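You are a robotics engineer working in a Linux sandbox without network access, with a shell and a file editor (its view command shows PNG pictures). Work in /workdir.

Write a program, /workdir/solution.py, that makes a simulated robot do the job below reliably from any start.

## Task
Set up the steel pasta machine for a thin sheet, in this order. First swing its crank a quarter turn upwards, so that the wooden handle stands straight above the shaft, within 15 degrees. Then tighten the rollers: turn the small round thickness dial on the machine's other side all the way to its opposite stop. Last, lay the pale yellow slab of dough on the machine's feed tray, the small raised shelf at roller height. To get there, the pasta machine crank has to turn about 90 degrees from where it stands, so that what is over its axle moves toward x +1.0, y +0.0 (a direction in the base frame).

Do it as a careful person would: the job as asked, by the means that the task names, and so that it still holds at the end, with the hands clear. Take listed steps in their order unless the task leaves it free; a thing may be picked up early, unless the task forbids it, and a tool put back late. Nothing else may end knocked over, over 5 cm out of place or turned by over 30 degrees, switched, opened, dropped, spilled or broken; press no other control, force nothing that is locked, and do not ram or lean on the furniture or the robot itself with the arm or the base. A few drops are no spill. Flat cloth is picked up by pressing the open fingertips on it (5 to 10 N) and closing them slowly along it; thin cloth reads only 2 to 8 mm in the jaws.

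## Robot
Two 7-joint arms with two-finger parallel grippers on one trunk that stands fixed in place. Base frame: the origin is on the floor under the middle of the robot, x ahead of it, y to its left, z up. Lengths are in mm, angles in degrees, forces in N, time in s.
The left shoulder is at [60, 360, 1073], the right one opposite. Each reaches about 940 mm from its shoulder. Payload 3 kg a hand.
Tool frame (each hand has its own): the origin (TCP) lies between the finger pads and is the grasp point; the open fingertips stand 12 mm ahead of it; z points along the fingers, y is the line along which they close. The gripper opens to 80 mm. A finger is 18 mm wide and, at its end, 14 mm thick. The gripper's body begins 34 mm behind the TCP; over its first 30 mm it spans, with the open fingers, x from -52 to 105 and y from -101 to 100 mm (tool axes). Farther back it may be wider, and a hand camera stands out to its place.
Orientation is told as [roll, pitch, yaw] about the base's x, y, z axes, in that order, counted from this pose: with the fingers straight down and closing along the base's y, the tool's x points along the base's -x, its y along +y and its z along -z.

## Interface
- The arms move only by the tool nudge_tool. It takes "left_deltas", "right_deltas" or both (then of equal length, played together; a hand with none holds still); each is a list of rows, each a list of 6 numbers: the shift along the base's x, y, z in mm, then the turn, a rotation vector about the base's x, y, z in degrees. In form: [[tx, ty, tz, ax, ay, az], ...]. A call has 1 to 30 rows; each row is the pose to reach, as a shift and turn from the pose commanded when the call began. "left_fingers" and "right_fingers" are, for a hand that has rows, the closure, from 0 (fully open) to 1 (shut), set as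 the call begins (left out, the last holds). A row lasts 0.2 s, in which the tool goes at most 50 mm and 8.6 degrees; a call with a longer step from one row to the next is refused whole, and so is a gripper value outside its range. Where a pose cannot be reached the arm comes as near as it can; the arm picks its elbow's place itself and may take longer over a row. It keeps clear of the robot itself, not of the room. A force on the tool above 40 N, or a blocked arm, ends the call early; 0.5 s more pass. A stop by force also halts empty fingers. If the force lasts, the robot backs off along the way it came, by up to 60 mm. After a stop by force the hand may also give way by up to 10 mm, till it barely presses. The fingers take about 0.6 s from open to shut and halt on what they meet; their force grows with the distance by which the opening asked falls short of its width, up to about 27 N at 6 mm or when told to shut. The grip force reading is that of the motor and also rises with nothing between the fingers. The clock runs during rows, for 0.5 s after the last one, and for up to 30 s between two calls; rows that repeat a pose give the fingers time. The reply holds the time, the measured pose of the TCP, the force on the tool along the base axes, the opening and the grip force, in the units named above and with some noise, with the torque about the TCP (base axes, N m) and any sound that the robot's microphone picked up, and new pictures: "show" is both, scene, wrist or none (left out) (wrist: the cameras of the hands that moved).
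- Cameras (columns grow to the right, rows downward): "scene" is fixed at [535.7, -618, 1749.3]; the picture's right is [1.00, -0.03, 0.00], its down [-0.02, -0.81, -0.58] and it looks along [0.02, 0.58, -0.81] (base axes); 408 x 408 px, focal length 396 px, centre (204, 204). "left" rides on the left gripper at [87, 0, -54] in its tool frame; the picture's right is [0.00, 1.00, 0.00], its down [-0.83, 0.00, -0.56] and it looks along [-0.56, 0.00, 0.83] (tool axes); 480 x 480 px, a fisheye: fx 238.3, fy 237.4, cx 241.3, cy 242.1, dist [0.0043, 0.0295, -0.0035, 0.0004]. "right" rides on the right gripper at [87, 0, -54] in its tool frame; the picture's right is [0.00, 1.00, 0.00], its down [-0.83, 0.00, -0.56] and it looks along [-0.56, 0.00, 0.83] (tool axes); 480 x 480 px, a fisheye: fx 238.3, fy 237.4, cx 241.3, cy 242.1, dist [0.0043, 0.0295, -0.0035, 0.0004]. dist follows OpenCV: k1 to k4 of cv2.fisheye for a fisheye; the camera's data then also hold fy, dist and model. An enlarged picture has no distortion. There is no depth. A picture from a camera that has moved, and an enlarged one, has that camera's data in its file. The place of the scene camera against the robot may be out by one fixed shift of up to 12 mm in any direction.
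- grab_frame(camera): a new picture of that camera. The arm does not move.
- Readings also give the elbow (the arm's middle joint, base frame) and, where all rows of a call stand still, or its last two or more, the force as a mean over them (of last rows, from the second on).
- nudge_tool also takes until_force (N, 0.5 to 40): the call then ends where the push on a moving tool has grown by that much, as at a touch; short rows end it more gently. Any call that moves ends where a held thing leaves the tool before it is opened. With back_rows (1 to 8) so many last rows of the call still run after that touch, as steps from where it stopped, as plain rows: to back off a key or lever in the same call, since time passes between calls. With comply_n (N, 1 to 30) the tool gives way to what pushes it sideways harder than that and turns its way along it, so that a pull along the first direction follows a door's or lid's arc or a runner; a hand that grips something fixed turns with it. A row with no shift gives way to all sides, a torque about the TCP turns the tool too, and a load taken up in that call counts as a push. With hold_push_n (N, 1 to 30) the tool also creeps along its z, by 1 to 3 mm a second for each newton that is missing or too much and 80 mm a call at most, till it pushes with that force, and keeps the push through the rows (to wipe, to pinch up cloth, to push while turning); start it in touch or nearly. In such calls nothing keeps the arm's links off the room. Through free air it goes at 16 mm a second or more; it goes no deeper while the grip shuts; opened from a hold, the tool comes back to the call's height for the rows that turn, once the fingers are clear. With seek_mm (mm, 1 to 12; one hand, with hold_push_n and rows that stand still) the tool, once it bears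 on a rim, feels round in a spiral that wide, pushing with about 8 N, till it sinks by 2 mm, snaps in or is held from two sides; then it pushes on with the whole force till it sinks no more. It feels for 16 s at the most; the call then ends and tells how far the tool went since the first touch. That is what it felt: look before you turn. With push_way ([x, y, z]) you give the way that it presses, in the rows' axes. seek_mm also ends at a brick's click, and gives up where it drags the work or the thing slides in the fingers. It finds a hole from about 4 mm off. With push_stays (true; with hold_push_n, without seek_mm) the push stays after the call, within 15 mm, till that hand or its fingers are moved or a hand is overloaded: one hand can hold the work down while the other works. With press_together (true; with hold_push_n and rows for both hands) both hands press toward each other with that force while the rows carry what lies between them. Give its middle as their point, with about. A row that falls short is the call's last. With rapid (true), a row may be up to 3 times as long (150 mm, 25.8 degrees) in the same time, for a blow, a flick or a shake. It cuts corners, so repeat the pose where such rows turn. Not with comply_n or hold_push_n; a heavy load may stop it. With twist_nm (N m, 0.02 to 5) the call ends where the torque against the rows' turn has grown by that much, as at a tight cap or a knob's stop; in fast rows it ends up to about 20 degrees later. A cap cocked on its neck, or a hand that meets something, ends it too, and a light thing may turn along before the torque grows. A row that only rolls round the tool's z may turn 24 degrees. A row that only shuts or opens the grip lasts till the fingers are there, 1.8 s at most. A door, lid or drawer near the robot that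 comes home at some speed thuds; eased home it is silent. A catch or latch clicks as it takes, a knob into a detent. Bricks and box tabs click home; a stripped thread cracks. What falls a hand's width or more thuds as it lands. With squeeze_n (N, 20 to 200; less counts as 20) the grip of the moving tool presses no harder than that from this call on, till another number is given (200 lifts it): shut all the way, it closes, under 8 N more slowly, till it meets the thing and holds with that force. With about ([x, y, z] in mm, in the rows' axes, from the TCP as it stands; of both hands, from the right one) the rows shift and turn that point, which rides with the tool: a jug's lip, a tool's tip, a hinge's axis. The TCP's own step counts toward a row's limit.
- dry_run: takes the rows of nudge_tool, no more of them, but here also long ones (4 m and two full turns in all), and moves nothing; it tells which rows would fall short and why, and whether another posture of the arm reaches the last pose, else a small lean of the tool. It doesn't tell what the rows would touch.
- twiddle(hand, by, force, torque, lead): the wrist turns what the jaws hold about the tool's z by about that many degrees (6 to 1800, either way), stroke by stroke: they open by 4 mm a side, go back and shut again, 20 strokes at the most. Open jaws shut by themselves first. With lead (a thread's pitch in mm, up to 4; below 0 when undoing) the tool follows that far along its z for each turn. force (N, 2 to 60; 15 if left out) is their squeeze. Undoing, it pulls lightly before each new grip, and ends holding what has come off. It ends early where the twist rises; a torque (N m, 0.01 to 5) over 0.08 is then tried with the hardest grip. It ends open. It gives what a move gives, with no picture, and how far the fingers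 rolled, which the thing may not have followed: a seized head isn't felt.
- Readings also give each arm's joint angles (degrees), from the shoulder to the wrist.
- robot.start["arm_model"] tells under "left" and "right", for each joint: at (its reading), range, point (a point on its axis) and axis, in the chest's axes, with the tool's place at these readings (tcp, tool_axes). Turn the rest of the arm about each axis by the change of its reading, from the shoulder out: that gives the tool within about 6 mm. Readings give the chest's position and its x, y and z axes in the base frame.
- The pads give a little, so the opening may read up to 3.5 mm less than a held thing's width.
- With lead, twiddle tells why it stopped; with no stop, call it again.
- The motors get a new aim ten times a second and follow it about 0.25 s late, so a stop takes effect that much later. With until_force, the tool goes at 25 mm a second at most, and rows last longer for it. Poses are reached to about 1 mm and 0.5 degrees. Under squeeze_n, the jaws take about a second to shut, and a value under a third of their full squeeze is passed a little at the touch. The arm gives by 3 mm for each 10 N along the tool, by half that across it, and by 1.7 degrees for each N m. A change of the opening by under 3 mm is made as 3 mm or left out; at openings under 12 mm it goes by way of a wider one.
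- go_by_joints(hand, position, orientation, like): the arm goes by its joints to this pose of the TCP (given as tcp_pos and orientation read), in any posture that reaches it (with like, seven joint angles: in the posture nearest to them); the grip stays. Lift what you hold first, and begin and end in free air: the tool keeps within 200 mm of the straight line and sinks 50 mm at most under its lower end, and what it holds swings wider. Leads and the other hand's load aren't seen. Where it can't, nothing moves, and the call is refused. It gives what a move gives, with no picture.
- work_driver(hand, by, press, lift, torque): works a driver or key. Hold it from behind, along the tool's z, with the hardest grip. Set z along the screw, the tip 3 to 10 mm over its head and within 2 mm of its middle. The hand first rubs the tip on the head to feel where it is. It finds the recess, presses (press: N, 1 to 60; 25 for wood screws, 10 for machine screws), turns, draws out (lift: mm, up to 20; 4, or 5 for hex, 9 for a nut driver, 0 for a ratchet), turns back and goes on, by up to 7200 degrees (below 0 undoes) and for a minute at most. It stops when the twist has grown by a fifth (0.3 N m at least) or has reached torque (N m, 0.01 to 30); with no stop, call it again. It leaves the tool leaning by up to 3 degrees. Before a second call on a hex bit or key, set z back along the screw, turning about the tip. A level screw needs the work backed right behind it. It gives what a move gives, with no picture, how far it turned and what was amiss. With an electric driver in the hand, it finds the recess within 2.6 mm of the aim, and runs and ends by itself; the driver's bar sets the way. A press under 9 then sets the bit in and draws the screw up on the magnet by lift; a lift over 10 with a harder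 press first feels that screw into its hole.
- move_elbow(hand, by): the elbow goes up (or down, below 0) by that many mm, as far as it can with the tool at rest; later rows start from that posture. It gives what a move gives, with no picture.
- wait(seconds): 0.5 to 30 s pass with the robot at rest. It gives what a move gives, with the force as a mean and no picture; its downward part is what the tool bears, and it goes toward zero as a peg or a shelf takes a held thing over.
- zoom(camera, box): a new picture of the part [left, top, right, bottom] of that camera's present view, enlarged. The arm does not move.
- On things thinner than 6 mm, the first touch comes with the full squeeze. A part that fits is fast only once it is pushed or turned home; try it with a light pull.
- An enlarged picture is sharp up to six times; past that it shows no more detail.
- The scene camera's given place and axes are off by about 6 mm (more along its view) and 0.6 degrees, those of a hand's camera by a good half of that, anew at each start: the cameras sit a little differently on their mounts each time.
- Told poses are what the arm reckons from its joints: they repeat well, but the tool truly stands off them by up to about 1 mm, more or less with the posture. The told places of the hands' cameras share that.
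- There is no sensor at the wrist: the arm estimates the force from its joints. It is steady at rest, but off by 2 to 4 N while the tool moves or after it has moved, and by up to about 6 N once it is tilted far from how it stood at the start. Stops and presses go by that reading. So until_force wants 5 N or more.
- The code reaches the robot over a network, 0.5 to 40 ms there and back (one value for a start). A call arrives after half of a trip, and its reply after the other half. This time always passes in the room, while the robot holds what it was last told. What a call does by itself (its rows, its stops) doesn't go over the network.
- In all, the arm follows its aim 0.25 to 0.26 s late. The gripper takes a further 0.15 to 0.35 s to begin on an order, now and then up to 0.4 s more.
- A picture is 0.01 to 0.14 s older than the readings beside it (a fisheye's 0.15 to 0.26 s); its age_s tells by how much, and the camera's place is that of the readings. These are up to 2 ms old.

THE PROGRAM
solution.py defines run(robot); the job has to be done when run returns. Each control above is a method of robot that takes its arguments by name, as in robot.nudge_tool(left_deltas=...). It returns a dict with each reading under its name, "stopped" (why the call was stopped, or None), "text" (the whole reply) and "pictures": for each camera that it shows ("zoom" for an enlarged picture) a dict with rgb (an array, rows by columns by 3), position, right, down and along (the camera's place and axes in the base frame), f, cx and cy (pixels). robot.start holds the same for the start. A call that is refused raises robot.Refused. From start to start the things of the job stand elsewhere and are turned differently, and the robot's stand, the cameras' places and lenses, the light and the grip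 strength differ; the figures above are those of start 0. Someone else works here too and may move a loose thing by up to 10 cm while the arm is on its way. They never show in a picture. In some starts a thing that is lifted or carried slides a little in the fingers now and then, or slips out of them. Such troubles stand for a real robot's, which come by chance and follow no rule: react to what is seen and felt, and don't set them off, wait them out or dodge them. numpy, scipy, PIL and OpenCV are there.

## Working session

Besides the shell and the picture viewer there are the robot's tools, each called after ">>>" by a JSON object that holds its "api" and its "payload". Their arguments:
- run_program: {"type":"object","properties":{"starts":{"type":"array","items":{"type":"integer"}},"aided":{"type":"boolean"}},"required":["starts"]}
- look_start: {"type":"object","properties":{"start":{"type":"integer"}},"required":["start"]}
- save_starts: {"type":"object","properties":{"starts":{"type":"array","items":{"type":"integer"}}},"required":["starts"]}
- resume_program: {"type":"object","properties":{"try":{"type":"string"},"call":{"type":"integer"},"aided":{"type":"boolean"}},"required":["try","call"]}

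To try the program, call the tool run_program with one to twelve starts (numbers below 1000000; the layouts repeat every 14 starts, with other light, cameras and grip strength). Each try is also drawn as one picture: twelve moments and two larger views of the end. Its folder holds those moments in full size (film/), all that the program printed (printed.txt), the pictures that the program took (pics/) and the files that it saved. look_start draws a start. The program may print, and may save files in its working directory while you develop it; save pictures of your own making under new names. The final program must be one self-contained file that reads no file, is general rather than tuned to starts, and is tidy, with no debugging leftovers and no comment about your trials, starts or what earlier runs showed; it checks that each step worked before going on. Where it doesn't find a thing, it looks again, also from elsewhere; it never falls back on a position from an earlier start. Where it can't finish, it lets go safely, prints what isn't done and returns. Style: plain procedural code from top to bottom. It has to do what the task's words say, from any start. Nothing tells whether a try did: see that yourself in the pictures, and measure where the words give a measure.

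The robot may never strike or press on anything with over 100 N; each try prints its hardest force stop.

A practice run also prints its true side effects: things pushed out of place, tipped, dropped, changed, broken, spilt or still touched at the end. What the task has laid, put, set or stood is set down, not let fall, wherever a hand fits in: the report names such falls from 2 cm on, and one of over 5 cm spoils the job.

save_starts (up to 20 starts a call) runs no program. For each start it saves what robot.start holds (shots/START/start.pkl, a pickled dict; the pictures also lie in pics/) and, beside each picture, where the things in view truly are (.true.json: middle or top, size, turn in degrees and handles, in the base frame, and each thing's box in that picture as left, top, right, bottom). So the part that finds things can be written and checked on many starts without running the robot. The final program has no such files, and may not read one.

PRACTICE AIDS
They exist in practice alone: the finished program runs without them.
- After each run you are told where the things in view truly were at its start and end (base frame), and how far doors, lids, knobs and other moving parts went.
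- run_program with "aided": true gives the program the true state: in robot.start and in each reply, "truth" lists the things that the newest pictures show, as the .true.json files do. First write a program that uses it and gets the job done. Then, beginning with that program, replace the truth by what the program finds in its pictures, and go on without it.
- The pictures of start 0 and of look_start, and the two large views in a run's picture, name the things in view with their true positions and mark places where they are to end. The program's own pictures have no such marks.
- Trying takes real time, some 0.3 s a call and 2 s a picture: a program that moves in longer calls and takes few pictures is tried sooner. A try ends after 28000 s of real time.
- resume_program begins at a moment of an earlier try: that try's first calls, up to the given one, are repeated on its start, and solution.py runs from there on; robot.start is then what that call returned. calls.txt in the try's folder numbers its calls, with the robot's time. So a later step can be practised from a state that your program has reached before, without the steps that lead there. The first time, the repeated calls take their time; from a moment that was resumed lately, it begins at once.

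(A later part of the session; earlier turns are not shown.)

```bash
cd /workdir; cat > /tmp/a.py <<'E'
import json,pickle,numpy as np
from PIL import Image
for s in range(20):
    d=pickle.load(open(f'shots/{s}/start.pkl','rb'))
    if s==0: print(d.keys()); print(d['arm_model']); print(d['text']); print({k:(v.keys()) for k,v in d['pictures'].items()})
    th={}
    for c in ['left','right','scene']:
        for t in json.load(open(f'shots/{s}/pics/000_{c}.true.json'))['things']: th[t['name']]=t
    print('==',s,d['left_tcp_pos'],d['right_tcp_pos'],d['pictures']['scene']['position'],d['pictures']['scene']['along'],d['pictures']['scene']['f'],d['pictures']['scene']['rgb'].shape, d.get('chest position'))
    for n,t in th.items():
        print('  ',{k:v for k,v in t.items() if k not in('box','moves','tilt')})
E
python3 /tmp/a.py; python3 -c "import torch" ; python3 -c "import sklearn"; python3 -c "import matplotlib"; python3 -c "import numba"; which gcc g++
```

```text
dict_keys(['stopped', 'text', 't', 'left_tcp_pos', 'left_orientation', 'left_ft_force', 'left_wrist_torque', 'left_gripper_width', 'left_grip_force', 'left_joint angles', 'left_elbow', 'right_tcp_pos', 'right_orientation', 'right_ft_force', 'right_wrist_torque', 'right_gripper_width', 'right_grip_force', 'right_joint angles', 'right_elbow', 'chest position', 'chest axes', 'pictures', 'arm_model'])
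{'left': {'at': [17.6, -13.82, 12.19, 110.01, 2.88, 83.5, 29.14], 'range': [[-164.0, 164.0], [-99.0, 99.0], [-164.0, 164.0], [6.0, 174.0], [-164.0, 164.0], [-33.0, 179.0], [-209.0, 119.0]], 'point': [[60.0, 360.0, 0.0], [60.0, 360.0, 0.0], [-12.0, 382.8, 306.8], [57.4, 342.5, 326.1], [396.8, 148.7, 364.6], [396.8, 148.7, 364.6], [473.8, 105.9, 257.6]], 'axis': [[0.0, 0.0, -1.0], [0.3023, 0.9532, 0.0], [0.2277, -0.0722, -0.971], [0.491, 0.8697, 0.0505], [-0.868, 0.4835, 0.1129], [0.4867, 0.8736, 0.0006], [-0.0006, -0.0004, 1.0]], 'slides': [False, False, False, False, False, False, False], 'tcp': [473.8, 105.9, 157.6], 'tool_axes': [[-1.0, -0.0003, -0.0006], [-0.0003, 1.0, 0.0004], [0.0006, 0.0004, -1.0]]}, 'right': {'at': [6.18, -23.73, 6.79, 111.52, 2.73, 92.05, 12.51], 'range': [[-164.0, 164.0], [-99.0, 99.0], [-164.0, 164.0], [6.0, 174.0], [-164.0, 164.0], [-33.0, 179.0], [-209.0, 119.0]], 'point': [[60.0, -360.0, 0.0], [60.0, -360.0, 0.0], [-66.4, -373.7, 289.3], [7.1, -355.9, 322.3], [378.0, -269.7, 418.4], [378.0, -269.7, 418.4], [463.9, -250.6, 311.4]], 'axis': [[0.0, 0.0, 1.0], [-0.1077, 0.9942, 0.0], [-0.4, -0.0433, 0.9155], [-0.2145, 0.9756, -0.0476], [0.9757, 0.2163, 0.0359], [-0.2165, 0.9763, 0.0001], [0.0, 0.0001, -1.0]], 'slides': [False, False, False, False, False, False, False], 'tcp': [463.9, -250.6, 211.4], 'tool_axes': [[-1.0, 0.0002, 0.0], [0.0002, 1.0, 0.0001], [0.0, 0.0001, -1.0]]}}
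t: 0.0
left_tcp_pos: [473.8, 105.6, 1230.7]
left_orientation: [0.0, 0.0, 0.0]
left_ft_force: [0.0, 0.0, 0.0]
left_wrist_torque: [0.0, 0.0, 0.0]
left_gripper_width: 79.9
left_grip_force: 0.0
left_joint angles: [17.6, -13.8, 12.2, 110.0, 2.9, 83.5, 29.1]
left_elbow: [58.0, 342.9, 1398.9]
right_tcp_pos: [463.8, -250.7, 1284.5]
right_orientation: [0.0, 0.0, 0.0]
right_ft_force: [0.0, 0.0, 0.0]
right_wrist_torque: [0.0, 0.0, 0.0]
right_gripper_width: 79.9
right_grip_force: 0.0
right_joint angles: [6.2, -23.7, 6.8, 111.5, 2.7, 92.1, 12.5]
right_elbow: [6.9, -355.9, 1395.1]
chest position: [-0.2, 0.1, 1073.0]
chest axes: [[1.0, -0.0004, 0.0], [0.0004, 1.0, 0.0], [0.0, 0.0, 1.0]]
{'scene': dict_keys(['position', 'right', 'down', 'along', 'f', 'cx', 'cy', 'age_s', 'rgb']), 'right': dict_keys(['position', 'right', 'down', 'along', 'f', 'cx', 'cy', 'fy', 'dist', 'model', 'age_s', 'rgb']), 'left': dict_keys(['position', 'right', 'down', 'along', 'f', 'cx', 'cy', 'fy', 'dist', 'model', 'age_s', 'rgb'])}
== 0 [473.8, 105.6, 1230.7] [463.8, -250.7, 1284.5] [ 535.7 -618.  1749.3] [ 0.0173  0.5823 -0.8128] 395.8 (408, 408, 3) [-0.2, 0.1, 1073.0]
   {'name': 'pasta machine crank', 'centre': [717.0, -64.0, 980.0], 'handles': [[667.0, -166.0, 980.0]], 'axis': [0.0, 1.0, 0.0], 'pivot': [737.0, -118.0, 980.0], 'now': 90.0, 'shut_open': [0.0, 360.0]}
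   {'name': 'pasta machine thickness dial', 'centre': [762.0, -6.0, 980.0], 'handles': [[763.0, 95.0, 980.0]], 'axis': [0.0, -1.0, 0.0], 'pivot': [763.0, 77.0, 980.0], 'now': 180.0, 'shut_open': [0.0, 180.0]}
   {'name': 'slab of pasta dough', 'centre': [685.0, -400.0, 899.0], 'size': [85.0, 60.0, 16.0], 'yaw': 180.0, 'foot_top_z': [891.0, 907.0]}
   {'name': 'pasta machine feed tray', 'top': [797.0, -20.0, 1012.0], 'size': [120.0, 76.0], 'yaw': -90.0}
   {'name': 'pasta machine', 'centre': [692.0, -20.0, 952.0], 'size': [200.0, 295.0, 144.0], 'yaw': -90.0, 'foot_top_z': [880.0, 1024.0]}
== 1 [365.5, 498.8, 1211.8] [485.2, -19.3, 1283.1] [ 922.7  523.  1781.3] [-0.4438 -0.28   -0.8513] 428.1 (408, 408, 3) [0.3, 0.1, 1073.2]
   {'name': 'pasta machine crank', 'centre': [662.0, 313.0, 980.0], 'handles': [[612.0, 211.0, 980.0]], 'axis': [0.0, 1.0, 0.0], 'pivot': [682.0, 259.0, 980.0], 'now': 90.0, 'shut_open': [0.0, 360.0]}
   {'name': 'pasta machine thickness dial', 'centre': [708.0, 371.0, 980.0], 'handles': [[708.0, 472.0, 980.0]], 'axis': [0.0, -1.0, 0.0], 'pivot': [708.0, 454.0, 980.0], 'now': 180.0, 'shut_open': [0.0, 180.0]}
   {'name': 'slab of pasta dough', 'centre': [630.0, -23.0, 899.0], 'size': [85.0, 60.0, 16.0], 'yaw': 180.0, 'foot_top_z': [891.0, 907.0]}
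   {'name': 'pasta machine feed tray', 'top': [742.0, 357.0, 1012.0], 'size': [120.0, 76.0], 'yaw': -90.0}
   {'name': 'plastic board', 'centre': [630.0, -23.0, 885.0], 'size': [200.0, 150.0, 11.0], 'yaw': 180.0, 'foot_top_z': [880.0, 891.0]}
   {'name': 'radicchio leaf', 'centre': [630.0, 620.0, 892.0], 'size': [85.0, 54.0, 15.0], 'yaw': -90.0, 'foot_top_z': [885.0, 900.0]}
   {'name': 'pasta machine', 'centre': [638.0, 357.0, 952.0], 'size': [200.0, 295.0, 144.0], 'yaw': -90.0, 'foot_top_z': [880.0, 1024.0]}
== 2 [424.5, 356.6, 1261.8] [540.2, -57.4, 1230.2] [1101.3  133.1 1737.4] [-0.6206  0.0876 -0.7792] 392.6 (408, 408, 3) [0.1, -0.0, 1073.0]
   {'name': 'pasta machine crank', 'centre': [712.0, 177.0, 980.0], 'handles': [[662.0, 75.0, 980.0]], 'axis': [0.0, 1.0, 0.0], 'pivot': [732.0, 123.0, 980.0], 'now': 90.0, 'shut_open': [0.0, 360.0]}
   {'name': 'pasta machine thickness dial', 'centre': [758.0, 235.0, 980.0], 'handles': [[758.0, 336.0, 980.0]], 'axis': [0.0, -1.0, 0.0], 'pivot': [758.0, 318.0, 980.0], 'now': 180.0, 'shut_open': [0.0, 180.0]}
   {'name': 'slab of pasta dough', 'centre': [680.0, -159.0, 899.0], 'size': [85.0, 60.0, 16.0], 'yaw': 180.0, 'foot_top_z': [891.0, 907.0]}
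   {'name': 'pasta machine feed tray', 'top': [792.0, 221.0, 1012.0], 'size': [120.0, 76.0], 'yaw': -90.0}
   {'name': 'plastic board', 'centre': [680.0, -159.0, 885.0], 'size': [200.0, 150.0, 11.0], 'yaw': 180.0, 'foot_top_z': [880.0, 891.0]}
   {'name': 'pasta machine', 'centre': [688.0, 221.0, 952.0], 'size': [200.0, 295.0, 144.0], 'yaw': -90.0, 'foot_top_z': [880.0, 1024.0]}
== 3 [561.6, 347.3, 1194.6] [568.6, -122.1, 1298.1] [ 912.7  328.8 1778.3] [-0.4094 -0.3053 -0.8598] 436.9 (408, 408, 3) [0.2, -0.1, 1073.0]
   {'name': 'pasta machine crank', 'centre': [662.0, 96.0, 980.0], 'handles': [[612.0, -6.0, 980.0]], 'axis': [0.0, 1.0, 0.0], 'pivot': [682.0, 42.0, 980.0], 'now': 90.0, 'shut_open': [0.0, 360.0]}
   {'name': 'pasta machine thickness dial', 'centre': [707.0, 154.0, 980.0], 'handles': [[708.0, 255.0, 980.0]], 'axis': [0.0, -1.0, 0.0], 'pivot': [708.0, 237.0, 980.0], 'now': 180.0, 'shut_open': [0.0, 180.0]}
   {'name': 'slab of pasta dough', 'centre': [630.0, -240.0, 899.0], 'size': [85.0, 60.0, 16.0], 'yaw': 180.0, 'foot_top_z': [891.0, 907.0]}
   {'name': 'pasta machine feed tray', 'top': [742.0, 140.0, 1012.0], 'size': [120.0, 76.0], 'yaw': -90.0}
   {'name': 'pasta machine', 'centre': [638.0, 140.0, 952.0], 'size': [200.0, 295.0, 144.0], 'yaw': -90.0, 'foot_top_z': [880.0, 1024.0]}
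   {'name': 'radicchio leaf', 'centre': [705.0, 613.0, 892.0], 'size': [85.0, 54.0, 15.0], 'yaw': 150.0, 'foot_top_z': [885.0, 900.0]}
   {'name': 'salad plate', 'centre': [680.0, 570.0, 889.0], 'size': [220.0, 214.0, 18.0], 'yaw': 180.0, 'foot_top_z': [880.0, 898.0]}
   {'name': 'plastic board', 'centre': [630.0, -240.0, 885.0], 'size': [200.0, 150.0, 11.0], 'yaw': 180.0, 'foot_top_z': [880.0, 891.0]}
== 4 [640.8, 258.2, 1196.2] [547.6, -226.1, 1227.5] [  669.6 -1151.3  2203.9] [-0.1031  0.6831 -0.723 ] 560.5 (408, 408, 3) [0.1, -0.0, 1073.0]
   {'name': 'pasta machine crank', 'centre': [662.0, 14.0, 980.0], 'handles': [[612.0, -88.0, 980.0]], 'axis': [0.0, 1.0, 0.0], 'pivot': [682.0, -40.0, 980.0], 'now': 90.0, 'shut_open': [0.0, 360.0]}
   {'name': 'pasta machine thickness dial', 'centre': [707.0, 72.0, 980.0], 'handles': [[708.0, 173.0, 980.0]], 'axis': [0.0, -1.0, 0.0], 'pivot': [708.0, 155.0, 980.0], 'now': 180.0, 'shut_open': [0.0, 180.0]}
   {'name': 'slab of pasta dough', 'centre': [630.0, -322.0, 899.0], 'size': [85.0, 60.0, 16.0], 'yaw': 180.0, 'foot_top_z': [891.0, 907.0]}
   {'name': 'pasta machine feed tray', 'top': [742.0, 58.0, 1012.0], 'size': [120.0, 76.0], 'yaw': -90.0}
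   {'name': 'baking chest crown caps drawer', 'centre': [739.0, 497.0, 1318.0], 'handles': [[739.0, 422.0, 1313.0]], 'axis': [0.0, -1.0, 0.0], 'now': 0.0, 'shut_open': [0.0, 115.0]}
   {'name': 'radicchio leaf', 'centre': [705.0, 413.0, 892.0], 'size': [85.0, 54.0, 15.0], 'yaw': 150.0, 'foot_top_z': [885.0, 900.0]}
   {'name': 'baking chest stock drawer', 'centre': [617.0, 497.0, 1408.0], 'handles': [[617.0, 422.0, 1403.0]], 'axis': [0.0, -1.0, 0.0], 'now': 0.0, 'shut_open': [0.0, 115.0]}
   {'name': 'salad plate', 'centre': [680.0, 370.0, 889.0], 'size': [220.0, 214.0, 18.0], 'yaw': 180.0, 'foot_top_z': [880.0, 898.0]}
   {'name': 'pasta machine', 'centre': [638.0, 58.0, 952.0], 'size': [200.0, 295.0, 144.0], 'yaw': -90.0, 'foot_top_z': [880.0, 1024.0]}
   {'name': 'baking chest mushroom drawer', 'centre': [739.0, 497.0, 1408.0], 'handles': [[739.0, 422.0, 1403.0]], 'axis': [0.0, -1.0, 0.0], 'now': -0.0, 'shut_open': [0.0, 115.0]}
   {'name': 'baking chest sweets drawer', 'centre': [861.0, 497.0, 1318.0], 'handles': [[861.0, 422.0, 1313.0]], 'axis': [0.0, -1.0, 0.0], 'now': 0.0, 'shut_open': [0.0, 115.0]}
   {'name': 'plastic board', 'centre': [630.0, -322.0, 885.0], 'size': [200.0, 150.0, 11.0], 'yaw': 180.0, 'foot_top_z': [880.0, 891.0]}
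   {'name': 'baking chest saffron drawer', 'centre': [861.0, 497.0, 1408.0], 'handles': [[861.0, 422.0, 1403.0]], 'axis': [0.0, -1.0, 0.0], 'now': 0.0, 'shut_open': [0.0, 115.0]}
   {'name': 'salad spinner crank', 'centre': [1040.0, 290.0, 1065.0], 'handles': [[1040.0, 285.0, 1074.0]], 'axis': [0.0, 0.0, -1.0], 'pivot': [1040.0, 340.0, 1026.0], 'now': 0.0, 'shut_open': [0.0, 360.0]}
== 5 [482.2, -53.8, 1213.6] [350.1, -506.2, 1273.0] [-456.2 -759.7 1707. ] [ 0.7571  0.3144 -0.5727] 560.5 (408, 408, 3) [0.0, -0.1, 1072.7]
   {'name': 'pasta machine crank', 'centre': [603.0, -410.0, 980.0], 'handles': [[495.0, -447.0, 980.0]], 'axis': [0.71, 0.71, 0.0], 'pivot': [579.0, -462.0, 980.0], 'now': 90.0, 'shut_open': [0.0, 360.0]}
   {'name': 'pasta machine thickness dial', 'centre': [676.0, -401.0, 980.0], 'handles': [[748.0, -330.0, 980.0]], 'axis': [-0.71, -0.71, 0.0], 'pivot': [735.0, -343.0, 980.0], 'now': 180.0, 'shut_open': [0.0, 180.0]}
   {'name': 'slab of pasta dough', 'centre': [342.0, -625.0, 899.0], 'size': [85.0, 60.0, 16.0], 'yaw': 135.0, 'foot_top_z': [891.0, 907.0]}
   {'name': 'pasta machine feed tray', 'top': [690.0, -436.0, 1012.0], 'size': [120.0, 76.0], 'yaw': -135.0}
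   {'name': 'plastic board', 'centre': [342.0, -625.0, 885.0], 'size': [200.0, 150.0, 11.0], 'yaw': 135.0, 'foot_top_z': [880.0, 891.0]}
== 6 [524.9, 170.9, 1227.9] [468.4, -237.4, 1272.1] [1112.6 -121.4 1758. ] [-0.5461  0.1676 -0.8208] 396.7 (408, 408, 3) [-0.1, -0.0, 1073.0]
   {'name': 'pasta machine crank', 'centre': [762.0, -14.0, 980.0], 'handles': [[712.0, -116.0, 980.0]], 'axis': [0.0, 1.0, 0.0], 'pivot': [782.0, -68.0, 980.0], 'now': 90.0, 'shut_open': [0.0, 360.0]}
   {'name': 'pasta machine thickness dial', 'centre': [807.0, 44.0, 980.0], 'handles': [[808.0, 145.0, 980.0]], 'axis': [0.0, -1.0, 0.0], 'pivot': [808.0, 127.0, 980.0], 'now': 180.0, 'shut_open': [0.0, 180.0]}
   {'name': 'slab of pasta dough', 'centre': [730.0, -350.0, 899.0], 'size': [85.0, 60.0, 16.0], 'yaw': 180.0, 'foot_top_z': [891.0, 907.0]}
   {'name': 'pasta machine feed tray', 'top': [842.0, 30.0, 1012.0], 'size': [120.0, 76.0], 'yaw': -90.0}
   {'name': 'pasta machine', 'centre': [738.0, 30.0, 952.0], 'size': [200.0, 295.0, 144.0], 'yaw': -90.0, 'foot_top_z': [880.0, 1024.0]}
   {'name': 'radicchio leaf', 'centre': [730.0, 370.0, 892.0], 'size': [85.0, 54.0, 15.0], 'yaw': -90.0, 'foot_top_z': [885.0, 900.0]}
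== 7 [363.5, 513.9, 1259.8] [403.9, 76.4, 1302.9] [-234.8  612.9 1615.7] [ 0.7326 -0.1989 -0.6509] 420.8 (408, 408, 3) [0.0, 0.0, 1073.1]
   {'name': 'pasta machine crank', 'centre': [444.0, 493.0, 980.0], 'handles': [[480.0, 385.0, 980.0]], 'axis': [-0.71, 0.71, 0.0], 'pivot': [496.0, 469.0, 980.0], 'now': 90.0, 'shut_open': [0.0, 360.0]}
   {'name': 'pasta machine thickness dial', 'centre': [435.0, 566.0, 980.0], 'handles': [[364.0, 637.0, 980.0]], 'axis': [0.71, -0.71, 0.0], 'pivot': [377.0, 625.0, 980.0], 'now': 180.0, 'shut_open': [0.0, 180.0]}
   {'name': 'slab of pasta dough', 'centre': [659.0, 232.0, 899.0], 'size': [85.0, 60.0, 16.0], 'yaw': -135.0, 'foot_top_z': [891.0, 907.0]}
   {'name': 'pasta machine feed tray', 'top': [469.0, 580.0, 1012.0], 'size': [120.0, 76.0], 'yaw': -45.0}
   {'name': 'pasta machine', 'centre': [396.0, 506.0, 952.0], 'size': [200.0, 295.0, 144.0], 'yaw': -45.0, 'foot_top_z': [880.0, 1024.0]}
== 8 [376.9, 447.7, 1214.3] [558.1, 20.9, 1238.3] [ 889.4  595.3 1738.2] [-0.3939 -0.4027 -0.8262] 423.9 (408, 408, 3) [0.0, 0.0, 1073.0]
   {'name': 'pasta machine crank', 'centre': [662.0, 256.0, 980.0], 'handles': [[612.0, 154.0, 980.0]], 'axis': [0.0, 1.0, 0.0], 'pivot': [682.0, 202.0, 980.0], 'now': 90.0, 'shut_open': [0.0, 360.0]}
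   {'name': 'pasta machine thickness dial', 'centre': [708.0, 314.0, 980.0], 'handles': [[708.0, 415.0, 980.0]], 'axis': [0.0, -1.0, 0.0], 'pivot': [708.0, 397.0, 980.0], 'now': 180.0, 'shut_open': [0.0, 180.0]}
   {'name': 'slab of pasta dough', 'centre': [630.0, -80.0, 899.0], 'size': [85.0, 60.0, 16.0], 'yaw': 180.0, 'foot_top_z': [891.0, 907.0]}
   {'name': 'pasta machine feed tray', 'top': [742.0, 300.0, 1012.0], 'size': [120.0, 76.0], 'yaw': -90.0}
   {'name': 'baking chest corks drawer', 'centre': [617.0, 697.0, 1318.0], 'handles': [[617.0, 622.0, 1313.0]], 'axis': [0.0, -1.0, 0.0], 'now': 0.0, 'shut_open': [0.0, 115.0]}
   {'name': 'plastic board', 'centre': [630.0, -80.0, 885.0], 'size': [200.0, 150.0, 11.0], 'yaw': 180.0, 'foot_top_z': [880.0, 891.0]}
   {'name': 'radicchio leaf', 'centre': [630.0, 570.0, 892.0], 'size': [85.0, 54.0, 15.0], 'yaw': -90.0, 'foot_top_z': [885.0, 900.0]}
   {'name': 'pasta machine', 'centre': [638.0, 300.0, 952.0], 'size': [200.0, 295.0, 144.0], 'yaw': -90.0, 'foot_top_z': [880.0, 1024.0]}
   {'name': 'jug of rice', 'centre': [862.0, 103.0, 930.0], 'size': [127.0, 78.0, 100.0], 'yaw': 90.0, 'foot_top_z': [880.0, 980.0]}
== 9 [438.6, 395.1, 1279.1] [482.2, -51.4, 1219.9] [ 625.4  705.3 1714.6] [ 0.0062 -0.5766 -0.817 ] 476.1 (408, 408, 3) [-0.1, -0.0, 1073.0]
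   {'name': 'pasta machine crank', 'centre': [759.0, 186.0, 980.0], 'handles': [[709.0, 84.0, 980.0]], 'axis': [0.0, 1.0, 0.0], 'pivot': [779.0, 132.0, 980.0], 'now': 90.0, 'shut_open': [0.0, 360.0]}
   {'name': 'pasta machine thickness dial', 'centre': [805.0, 244.0, 980.0], 'handles': [[805.0, 345.0, 980.0]], 'axis': [0.0, -1.0, 0.0], 'pivot': [805.0, 327.0, 980.0], 'now': 180.0, 'shut_open': [0.0, 180.0]}
   {'name': 'slab of pasta dough', 'centre': [727.0, -150.0, 899.0], 'size': [85.0, 60.0, 16.0], 'yaw': 180.0, 'foot_top_z': [891.0, 907.0]}
   {'name': 'pasta machine feed tray', 'top': [839.0, 230.0, 1012.0], 'size': [120.0, 76.0], 'yaw': -90.0}
   {'name': 'baking chest corks drawer', 'centre': [617.0, 747.0, 1318.0], 'handles': [[617.0, 672.0, 1313.0]], 'axis': [0.0, -1.0, 0.0], 'now': 0.0, 'shut_open': [0.0, 115.0]}
   {'name': 'plastic board', 'centre': [727.0, -150.0, 885.0], 'size': [200.0, 150.0, 11.0], 'yaw': 180.0, 'foot_top_z': [880.0, 891.0]}
== 10 [381.1, 383.1, 1207.8] [478.8, -78.1, 1249.4] [ 546.7 -415.9 1680.5] [-0.0613  0.6582 -0.7504] 407.9 (408, 408, 3) [-0.1, 0.0, 1073.1]
   {'name': 'pasta machine crank', 'centre': [662.0, 223.0, 980.0], 'handles': [[612.0, 121.0, 980.0]], 'axis': [0.0, 1.0, 0.0], 'pivot': [682.0, 169.0, 980.0], 'now': 90.0, 'shut_open': [0.0, 360.0]}
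   {'name': 'pasta machine thickness dial', 'centre': [708.0, 281.0, 980.0], 'handles': [[708.0, 382.0, 980.0]], 'axis': [0.0, -1.0, 0.0], 'pivot': [708.0, 364.0, 980.0], 'now': 180.0, 'shut_open': [0.0, 180.0]}
   {'name': 'slab of pasta dough', 'centre': [630.0, -113.0, 899.0], 'size': [85.0, 60.0, 16.0], 'yaw': 180.0, 'foot_top_z': [891.0, 907.0]}
   {'name': 'pasta machine feed tray', 'top': [742.0, 267.0, 1012.0], 'size': [120.0, 76.0], 'yaw': -90.0}
   {'name': 'plastic board', 'centre': [630.0, -113.0, 885.0], 'size': [200.0, 150.0, 11.0], 'yaw': 180.0, 'foot_top_z': [880.0, 891.0]}
   {'name': 'pasta machine', 'centre': [638.0, 267.0, 952.0], 'size': [200.0, 295.0, 144.0], 'yaw': -90.0, 'foot_top_z': [880.0, 1024.0]}
   {'name': 'radicchio leaf', 'centre': [630.0, 570.0, 892.0], 'size': [85.0, 54.0, 15.0], 'yaw': -90.0, 'foot_top_z': [885.0, 900.0]}
== 11 [570.8, 276.3, 1214.2] [618.2, -221.0, 1254.0] [1019.2  116.9 1749.2] [-0.5819 -0.0935 -0.8079] 414.2 (408, 408, 3) [-0.0, 0.2, 1073.1]
   {'name': 'pasta machine crank', 'centre': [662.0, 27.0, 980.0], 'handles': [[612.0, -75.0, 980.0]], 'axis': [0.0, 1.0, 0.0], 'pivot': [682.0, -27.0, 980.0], 'now': 90.0, 'shut_open': [0.0, 360.0]}
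   {'name': 'pasta machine thickness dial', 'centre': [707.0, 86.0, 980.0], 'handles': [[708.0, 186.0, 980.0]], 'axis': [0.0, -1.0, 0.0], 'pivot': [708.0, 168.0, 980.0], 'now': 180.0, 'shut_open': [0.0, 180.0]}
   {'name': 'slab of pasta dough', 'centre': [630.0, -309.0, 899.0], 'size': [85.0, 60.0, 16.0], 'yaw': 180.0, 'foot_top_z': [891.0, 907.0]}
   {'name': 'pasta machine feed tray', 'top': [742.0, 71.0, 1012.0], 'size': [120.0, 76.0], 'yaw': -90.0}
   {'name': 'pasta machine', 'centre': [638.0, 71.0, 952.0], 'size': [200.0, 295.0, 144.0], 'yaw': -90.0, 'foot_top_z': [880.0, 1024.0]}
   {'name': 'plastic board', 'centre': [630.0, -309.0, 885.0], 'size': [200.0, 150.0, 11.0], 'yaw': -180.0, 'foot_top_z': [880.0, 891.0]}
   {'name': 'radicchio leaf', 'centre': [630.0, 520.0, 892.0], 'size': [85.0, 54.0, 15.0], 'yaw': -90.0, 'foot_top_z': [885.0, 900.0]}
   {'name': 'jug of rice', 'centre': [862.0, -126.0, 930.0], 'size': [127.0, 78.0, 100.0], 'yaw': 90.0, 'foot_top_z': [880.0, 980.0]}
   {'name': 'salad plate', 'centre': [680.0, 520.0, 889.0], 'size': [220.0, 214.0, 18.0], 'yaw': 180.0, 'foot_top_z': [880.0, 898.0]}
   {'name': 'weighing bowl', 'centre': [862.0, -319.0, 911.0], 'size': [140.0, 136.0, 61.0], 'yaw': 180.0, 'foot_top_z': [880.0, 941.0]}
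== 12 [420.9, 315.7, 1248.3] [546.8, -127.9, 1230.9] [1085.7   52.5 1705.6] [-0.6481  0.1076 -0.7539] 389.6 (408, 408, 3) [-0.0, -0.0, 1072.9]
   {'name': 'pasta machine crank', 'centre': [662.0, 115.0, 980.0], 'handles': [[612.0, 13.0, 980.0]], 'axis': [0.0, 1.0, 0.0], 'pivot': [682.0, 61.0, 980.0], 'now': 90.0, 'shut_open': [0.0, 360.0]}
   {'name': 'pasta machine thickness dial', 'centre': [708.0, 173.0, 980.0], 'handles': [[708.0, 274.0, 980.0]], 'axis': [0.0, -1.0, 0.0], 'pivot': [708.0, 256.0, 980.0], 'now': 180.0, 'shut_open': [0.0, 180.0]}
   {'name': 'slab of pasta dough', 'centre': [630.0, -221.0, 899.0], 'size': [85.0, 60.0, 16.0], 'yaw': 180.0, 'foot_top_z': [891.0, 907.0]}
   {'name': 'pasta machine feed tray', 'top': [742.0, 159.0, 1012.0], 'size': [120.0, 76.0], 'yaw': -90.0}
   {'name': 'plastic board', 'centre': [630.0, -221.0, 885.0], 'size': [200.0, 150.0, 11.0], 'yaw': 180.0, 'foot_top_z': [880.0, 891.0]}
   {'name': 'pasta machine', 'centre': [638.0, 159.0, 952.0], 'size': [200.0, 295.0, 144.0], 'yaw': -90.0, 'foot_top_z': [880.0, 1024.0]}
   {'name': 'jug of rice', 'centre': [862.0, -38.0, 930.0], 'size': [127.0, 78.0, 100.0], 'yaw': 90.0, 'foot_top_z': [880.0, 980.0]}
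== 13 [464.0, 331.0, 1208.8] [611.1, -154.1, 1193.7] [ 687.2  618.8 1710.5] [-0.1208 -0.5557 -0.8226] 501.7 (408, 408, 3) [0.1, -0.1, 1072.9]
   {'name': 'pasta machine crank', 'centre': [662.0, 121.0, 980.0], 'handles': [[612.0, 19.0, 980.0]], 'axis': [0.0, 1.0, 0.0], 'pivot': [682.0, 67.0, 980.0], 'now': 90.0, 'shut_open': [0.0, 360.0]}
   {'name': 'pasta machine thickness dial', 'centre': [707.0, 180.0, 980.0], 'handles': [[708.0, 280.0, 980.0]], 'axis': [0.0, -1.0, 0.0], 'pivot': [708.0, 262.0, 980.0], 'now': 180.0, 'shut_open': [0.0, 180.0]}
   {'name': 'slab of pasta dough', 'centre': [630.0, -215.0, 899.0], 'size': [85.0, 60.0, 16.0], 'yaw': 180.0, 'foot_top_z': [891.0, 907.0]}
   {'name': 'pasta machine feed tray', 'top': [742.0, 165.0, 1012.0], 'size': [120.0, 76.0], 'yaw': -90.0}
   {'name': 'plastic board', 'centre': [630.0, -215.0, 885.0], 'size': [200.0, 150.0, 11.0], 'yaw': -180.0, 'foot_top_z': [880.0, 891.0]}
   {'name': 'pasta machine', 'centre': [638.0, 165.0, 952.0], 'size': [200.0, 295.0, 144.0], 'yaw': -90.0, 'foot_top_z': [880.0, 1024.0]}
   {'name': 'jug of rice', 'centre': [862.0, -32.0, 930.0], 'size': [127.0, 78.0, 100.0], 'yaw': 90.0, 'foot_top_z': [880.0, 980.0]}
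   {'name': 'weighing bowl', 'centre': [862.0, -225.0, 911.0], 'size': [140.0, 136.0, 61.0], 'yaw': 180.0, 'foot_top_z': [880.0, 941.0]}
   {'name': 'radicchio leaf', 'centre': [705.0, 477.0, 892.0], 'size': [85.0, 54.0, 15.0], 'yaw': 30.0, 'foot_top_z': [885.0, 900.0]}
   {'name': 'salad plate', 'centre': [680.0, 520.0, 889.0], 'size': [220.0, 214.0, 18.0], 'yaw': 180.0, 'foot_top_z': [880.0, 898.0]}
== 14 [462.6, 145.8, 1277.6] [505.0, -242.0, 1224.5] [ 925.   314.9 1736.5] [-0.4063 -0.3843 -0.829 ] 457.9 (408, 408, 3) [0.0, 0.1, 1073.0]
   {'name': 'pasta machine crank', 'centre': [717.0, -64.0, 980.0], 'handles': [[667.0, -166.0, 980.0]], 'axis': [0.0, 1.0, 0.0], 'pivot': [737.0, -118.0, 980.0], 'now': 90.0, 'shut_open': [0.0, 360.0]}
   {'name': 'pasta machine thickness dial', 'centre': [762.0, -5.0, 980.0], 'handles': [[763.0, 95.0, 980.0]], 'axis': [0.0, -1.0, 0.0], 'pivot': [763.0, 77.0, 980.0], 'now': 180.0, 'shut_open': [0.0, 180.0]}
   {'name': 'slab of pasta dough', 'centre': [685.0, -400.0, 899.0], 'size': [85.0, 60.0, 16.0], 'yaw': 180.0, 'foot_top_z': [891.0, 907.0]}
   {'name': 'pasta machine feed tray', 'top': [797.0, -20.0, 1012.0], 'size': [120.0, 76.0], 'yaw': -90.0}
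   {'name': 'baking chest corks drawer', 'centre': [617.0, 498.0, 1318.0], 'handles': [[617.0, 422.0, 1313.0]], 'axis': [0.0, -1.0, 0.0], 'now': 0.0, 'shut_open': [0.0, 115.0]}
   {'name': 'plastic board', 'centre': [685.0, -400.0, 885.0], 'size': [200.0, 150.0, 11.0], 'yaw': -180.0, 'foot_top_z': [880.0, 891.0]}
   {'name': 'pasta machine', 'centre': [693.0, -20.0, 952.0], 'size': [200.0, 295.0, 144.0], 'yaw': -90.0, 'foot_top_z': [880.0, 1024.0]}
== 15 [315.5, 436.0, 1195.3] [482.1, 54.8, 1215.9] [1031.7  407.3 1740.1] [-0.5943 -0.0977 -0.7983] 416.4 (408, 408, 3) [0.1, -0.0, 1072.9]
   {'name': 'pasta machine crank', 'centre': [662.0, 313.0, 980.0], 'handles': [[612.0, 211.0, 980.0]], 'axis': [0.0, 1.0, 0.0], 'pivot': [682.0, 259.0, 980.0], 'now': 90.0, 'shut_open': [0.0, 360.0]}
   {'name': 'pasta machine thickness dial', 'centre': [708.0, 371.0, 980.0], 'handles': [[708.0, 472.0, 980.0]], 'axis': [0.0, -1.0, 0.0], 'pivot': [708.0, 454.0, 980.0], 'now': 180.0, 'shut_open': [0.0, 180.0]}
   {'name': 'slab of pasta dough', 'centre': [630.0, -23.0, 899.0], 'size': [85.0, 60.0, 16.0], 'yaw': 180.0, 'foot_top_z': [891.0, 907.0]}
   {'name': 'pasta machine feed tray', 'top': [742.0, 357.0, 1012.0], 'size': [120.0, 76.0], 'yaw': -90.0}
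   {'name': 'plastic board', 'centre': [630.0, -23.0, 885.0], 'size': [200.0, 150.0, 11.0], 'yaw': 180.0, 'foot_top_z': [880.0, 891.0]}
   {'name': 'pasta machine', 'centre': [638.0, 357.0, 952.0], 'size': [200.0, 295.0, 144.0], 'yaw': -90.0, 'foot_top_z': [880.0, 1024.0]}
== 16 [512.8, 375.9, 1293.0] [575.0, -106.2, 1217.1] [ 911.9  498.9 1763.8] [-0.3742 -0.3671 -0.8516] 426.0 (408, 408, 3) [-0.1, -0.2, 1073.1]
   {'name': 'pasta machine crank', 'centre': [712.0, 177.0, 980.0], 'handles': [[662.0, 75.0, 980.0]], 'axis': [0.0, 1.0, 0.0], 'pivot': [732.0, 123.0, 980.0], 'now': 90.0, 'shut_open': [0.0, 360.0]}
   {'name': 'pasta machine thickness dial', 'centre': [758.0, 235.0, 980.0], 'handles': [[758.0, 336.0, 980.0]], 'axis': [0.0, -1.0, 0.0], 'pivot': [758.0, 318.0, 980.0], 'now': 180.0, 'shut_open': [0.0, 180.0]}
   {'name': 'slab of pasta dough', 'centre': [680.0, -159.0, 899.0], 'size': [85.0, 60.0, 16.0], 'yaw': 180.0, 'foot_top_z': [891.0, 907.0]}
   {'name': 'pasta machine feed tray', 'top': [792.0, 221.0, 1012.0], 'size': [120.0, 76.0], 'yaw': -90.0}
   {'name': 'baking chest corks drawer', 'centre': [667.0, 647.0, 1318.0], 'handles': [[667.0, 572.0, 1313.0]], 'axis': [0.0, -1.0, 0.0], 'now': 0.0, 'shut_open': [0.0, 115.0]}
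   {'name': 'plastic board', 'centre': [680.0, -159.0, 885.0], 'size': [200.0, 150.0, 11.0], 'yaw': 180.0, 'foot_top_z': [880.0, 891.0]}
   {'name': 'baking chest crown caps drawer', 'centre': [789.0, 647.0, 1318.0], 'handles': [[789.0, 572.0, 1313.0]], 'axis': [0.0, -1.0, 0.0], 'now': 0.0, 'shut_open': [0.0, 115.0]}
   {'name': 'baking chest mushroom drawer', 'centre': [789.0, 647.0, 1408.0], 'handles': [[789.0, 572.0, 1403.0]], 'axis': [0.0, -1.0, 0.0], 'now': 0.0, 'shut_open': [0.0, 115.0]}
   {'name': 'pasta machine', 'centre': [688.0, 221.0, 952.0], 'size': [200.0, 295.0, 144.0], 'yaw': -90.0, 'foot_top_z': [880.0, 1024.0]}
== 17 [555.8, 350.3, 1265.6] [557.2, -188.9, 1279.3] [1089.7  442.3 2058.2] [-0.4317 -0.3267 -0.8408] 560.5 (408, 408, 3) [-0.1, -0.2, 1073.0]
   {'name': 'pasta machine crank', 'centre': [662.0, 96.0, 980.0], 'handles': [[612.0, -6.0, 980.0]], 'axis': [0.0, 1.0, 0.0], 'pivot': [682.0, 42.0, 980.0], 'now': 90.0, 'shut_open': [0.0, 360.0]}
   {'name': 'pasta machine thickness dial', 'centre': [707.0, 155.0, 980.0], 'handles': [[708.0, 255.0, 980.0]], 'axis': [0.0, -1.0, 0.0], 'pivot': [708.0, 237.0, 980.0], 'now': 180.0, 'shut_open': [0.0, 180.0]}
   {'name': 'slab of pasta dough', 'centre': [630.0, -240.0, 899.0], 'size': [85.0, 60.0, 16.0], 'yaw': 180.0, 'foot_top_z': [891.0, 907.0]}
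   {'name': 'pasta machine feed tray', 'top': [742.0, 140.0, 1012.0], 'size': [120.0, 76.0], 'yaw': -90.0}
   {'name': 'baking chest corks drawer', 'centre': [617.0, 698.0, 1318.0], 'handles': [[617.0, 622.0, 1313.0]], 'axis': [0.0, -1.0, 0.0], 'now': 0.0, 'shut_open': [0.0, 115.0]}
   {'name': 'plastic board', 'centre': [630.0, -240.0, 885.0], 'size': [200.0, 150.0, 11.0], 'yaw': -180.0, 'foot_top_z': [880.0, 891.0]}
   {'name': 'pasta machine', 'centre': [638.0, 140.0, 952.0], 'size': [200.0, 295.0, 144.0], 'yaw': -90.0, 'foot_top_z': [880.0, 1024.0]}
   {'name': 'radicchio leaf', 'centre': [630.0, 570.0, 892.0], 'size': [85.0, 54.0, 15.0], 'yaw': -90.0, 'foot_top_z': [885.0, 900.0]}
== 18 [452.5, 253.4, 1281.3] [497.1, -226.7, 1227.8] [ 985.1 -492.4 1602.3] [-0.4725  0.5862 -0.6581] 414.8 (408, 408, 3) [-0.2, -0.0, 1073.1]
   {'name': 'pasta machine crank', 'centre': [662.0, 14.0, 980.0], 'handles': [[612.0, -88.0, 980.0]], 'axis': [0.0, 1.0, 0.0], 'pivot': [682.0, -40.0, 980.0], 'now': 90.0, 'shut_open': [0.0, 360.0]}
   {'name': 'pasta machine thickness dial', 'centre': [707.0, 73.0, 980.0], 'handles': [[708.0, 173.0, 980.0]], 'axis': [0.0, -1.0, 0.0], 'pivot': [708.0, 155.0, 980.0], 'now': 180.0, 'shut_open': [0.0, 180.0]}
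   {'name': 'slab of pasta dough', 'centre': [630.0, -322.0, 899.0], 'size': [85.0, 60.0, 16.0], 'yaw': 180.0, 'foot_top_z': [891.0, 907.0]}
   {'name': 'pasta machine feed tray', 'top': [742.0, 58.0, 1012.0], 'size': [120.0, 76.0], 'yaw': -90.0}
   {'name': 'baking chest corks drawer', 'centre': [617.0, 498.0, 1318.0], 'handles': [[617.0, 422.0, 1313.0]], 'axis': [0.0, -1.0, 0.0], 'now': 0.0, 'shut_open': [0.0, 115.0]}
   {'name': 'baking chest crown caps drawer', 'centre': [739.0, 498.0, 1318.0], 'handles': [[739.0, 422.0, 1313.0]], 'axis': [0.0, -1.0, 0.0], 'now': 0.0, 'shut_open': [0.0, 115.0]}
   {'name': 'plastic board', 'centre': [630.0, -322.0, 885.0], 'size': [200.0, 150.0, 11.0], 'yaw': -180.0, 'foot_top_z': [880.0, 891.0]}
   {'name': 'radicchio leaf', 'centre': [630.0, 370.0, 892.0], 'size': [85.0, 54.0, 15.0], 'yaw': -90.0, 'foot_top_z': [885.0, 900.0]}
   {'name': 'pasta machine', 'centre': [638.0, 58.0, 952.0], 'size': [200.0, 295.0, 144.0], 'yaw': -90.0, 'foot_top_z': [880.0, 1024.0]}
== 19 [559.2, -16.7, 1237.4] [334.7, -451.5, 1247.4] [ 122.4 -848.4 1660. ] [ 0.3652  0.5703 -0.7358] 418.0 (408, 408, 3) [-0.0, -0.0, 1072.9]
   {'name': 'pasta machine crank', 'centre': [603.0, -410.0, 980.0], 'handles': [[495.0, -447.0, 980.0]], 'axis': [0.71, 0.71, 0.0], 'pivot': [579.0, -462.0, 980.0], 'now': 90.0, 'shut_open': [0.0, 360.0]}
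   {'name': 'pasta machine thickness dial', 'centre': [676.0, -401.0, 980.0], 'handles': [[748.0, -330.0, 980.0]], 'axis': [-0.71, -0.71, 0.0], 'pivot': [735.0, -343.0, 980.0], 'now': 180.0, 'shut_open': [0.0, 180.0]}
   {'name': 'slab of pasta dough', 'centre': [342.0, -625.0, 899.0], 'size': [85.0, 60.0, 16.0], 'yaw': 135.0, 'foot_top_z': [891.0, 907.0]}
   {'name': 'pasta machine feed tray', 'top': [690.0, -436.0, 1012.0], 'size': [120.0, 76.0], 'yaw': -135.0}
   {'name': 'plastic board', 'centre': [342.0, -625.0, 885.0], 'size': [200.0, 150.0, 11.0], 'yaw': 135.0, 'foot_top_z': [880.0, 891.0]}
   {'name': 'pasta machine', 'centre': [616.0, -362.0, 952.0], 'size': [200.0, 295.0, 144.0], 'yaw': -135.0, 'foot_top_z': [880.0, 1024.0]}Traceback (most recent call last):
  File "<string>", line 1, in <module>
    import torch
ModuleNotFoundError: No module named 'torch'
Traceback (most recent call last):
  File "<string>", line 1, in <module>
    import sklearn
ModuleNotFoundError: No module named 'sklearn'
Traceback (most recent call last):
  File "<string>", line 1, in <module>
    import matplotlib
ModuleNotFoundError: No module named 'matplotlib'
Traceback (most recent call last):
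  File "<string>", line 1, in <module>
    import numba
ModuleNotFoundError: No module named 'numba'
which: no gcc in (/usr/local/sbin:/usr/local/bin:/usr/sbin:/usr/bin:/sbin:/bin)
which: no g++ in (/usr/local/sbin:/usr/local/bin:/usr/sbin:/usr/bin:/sbin:/bin)
```

```bash
cd /workdir; mkdir -p v; cat > /tmp/a.py <<'E'
import json,pickle,numpy as np
from PIL import Image,ImageDraw
for c in ['scene','left','right']:
  for part in range(2):
    W=480
    im=Image.new('RGB',(W*4,W*3))
    for i,s in enumerate(range(part*10,part*10+10)):
        d=pickle.load(open(f'shots/{s}/start.pkl','rb'))
        p=Image.fromarray(d['pictures'][c]['rgb']).resize((W,W))
        ImageDraw.Draw(p).text((5,5),str(s),fill=(255,0,0))
        im.paste(p,((i%4)*W,(i//4)*W))
    im.save(f'v/{c}{part}.png')
E
python3 /tmp/a.py
```

```text
(no output)
```

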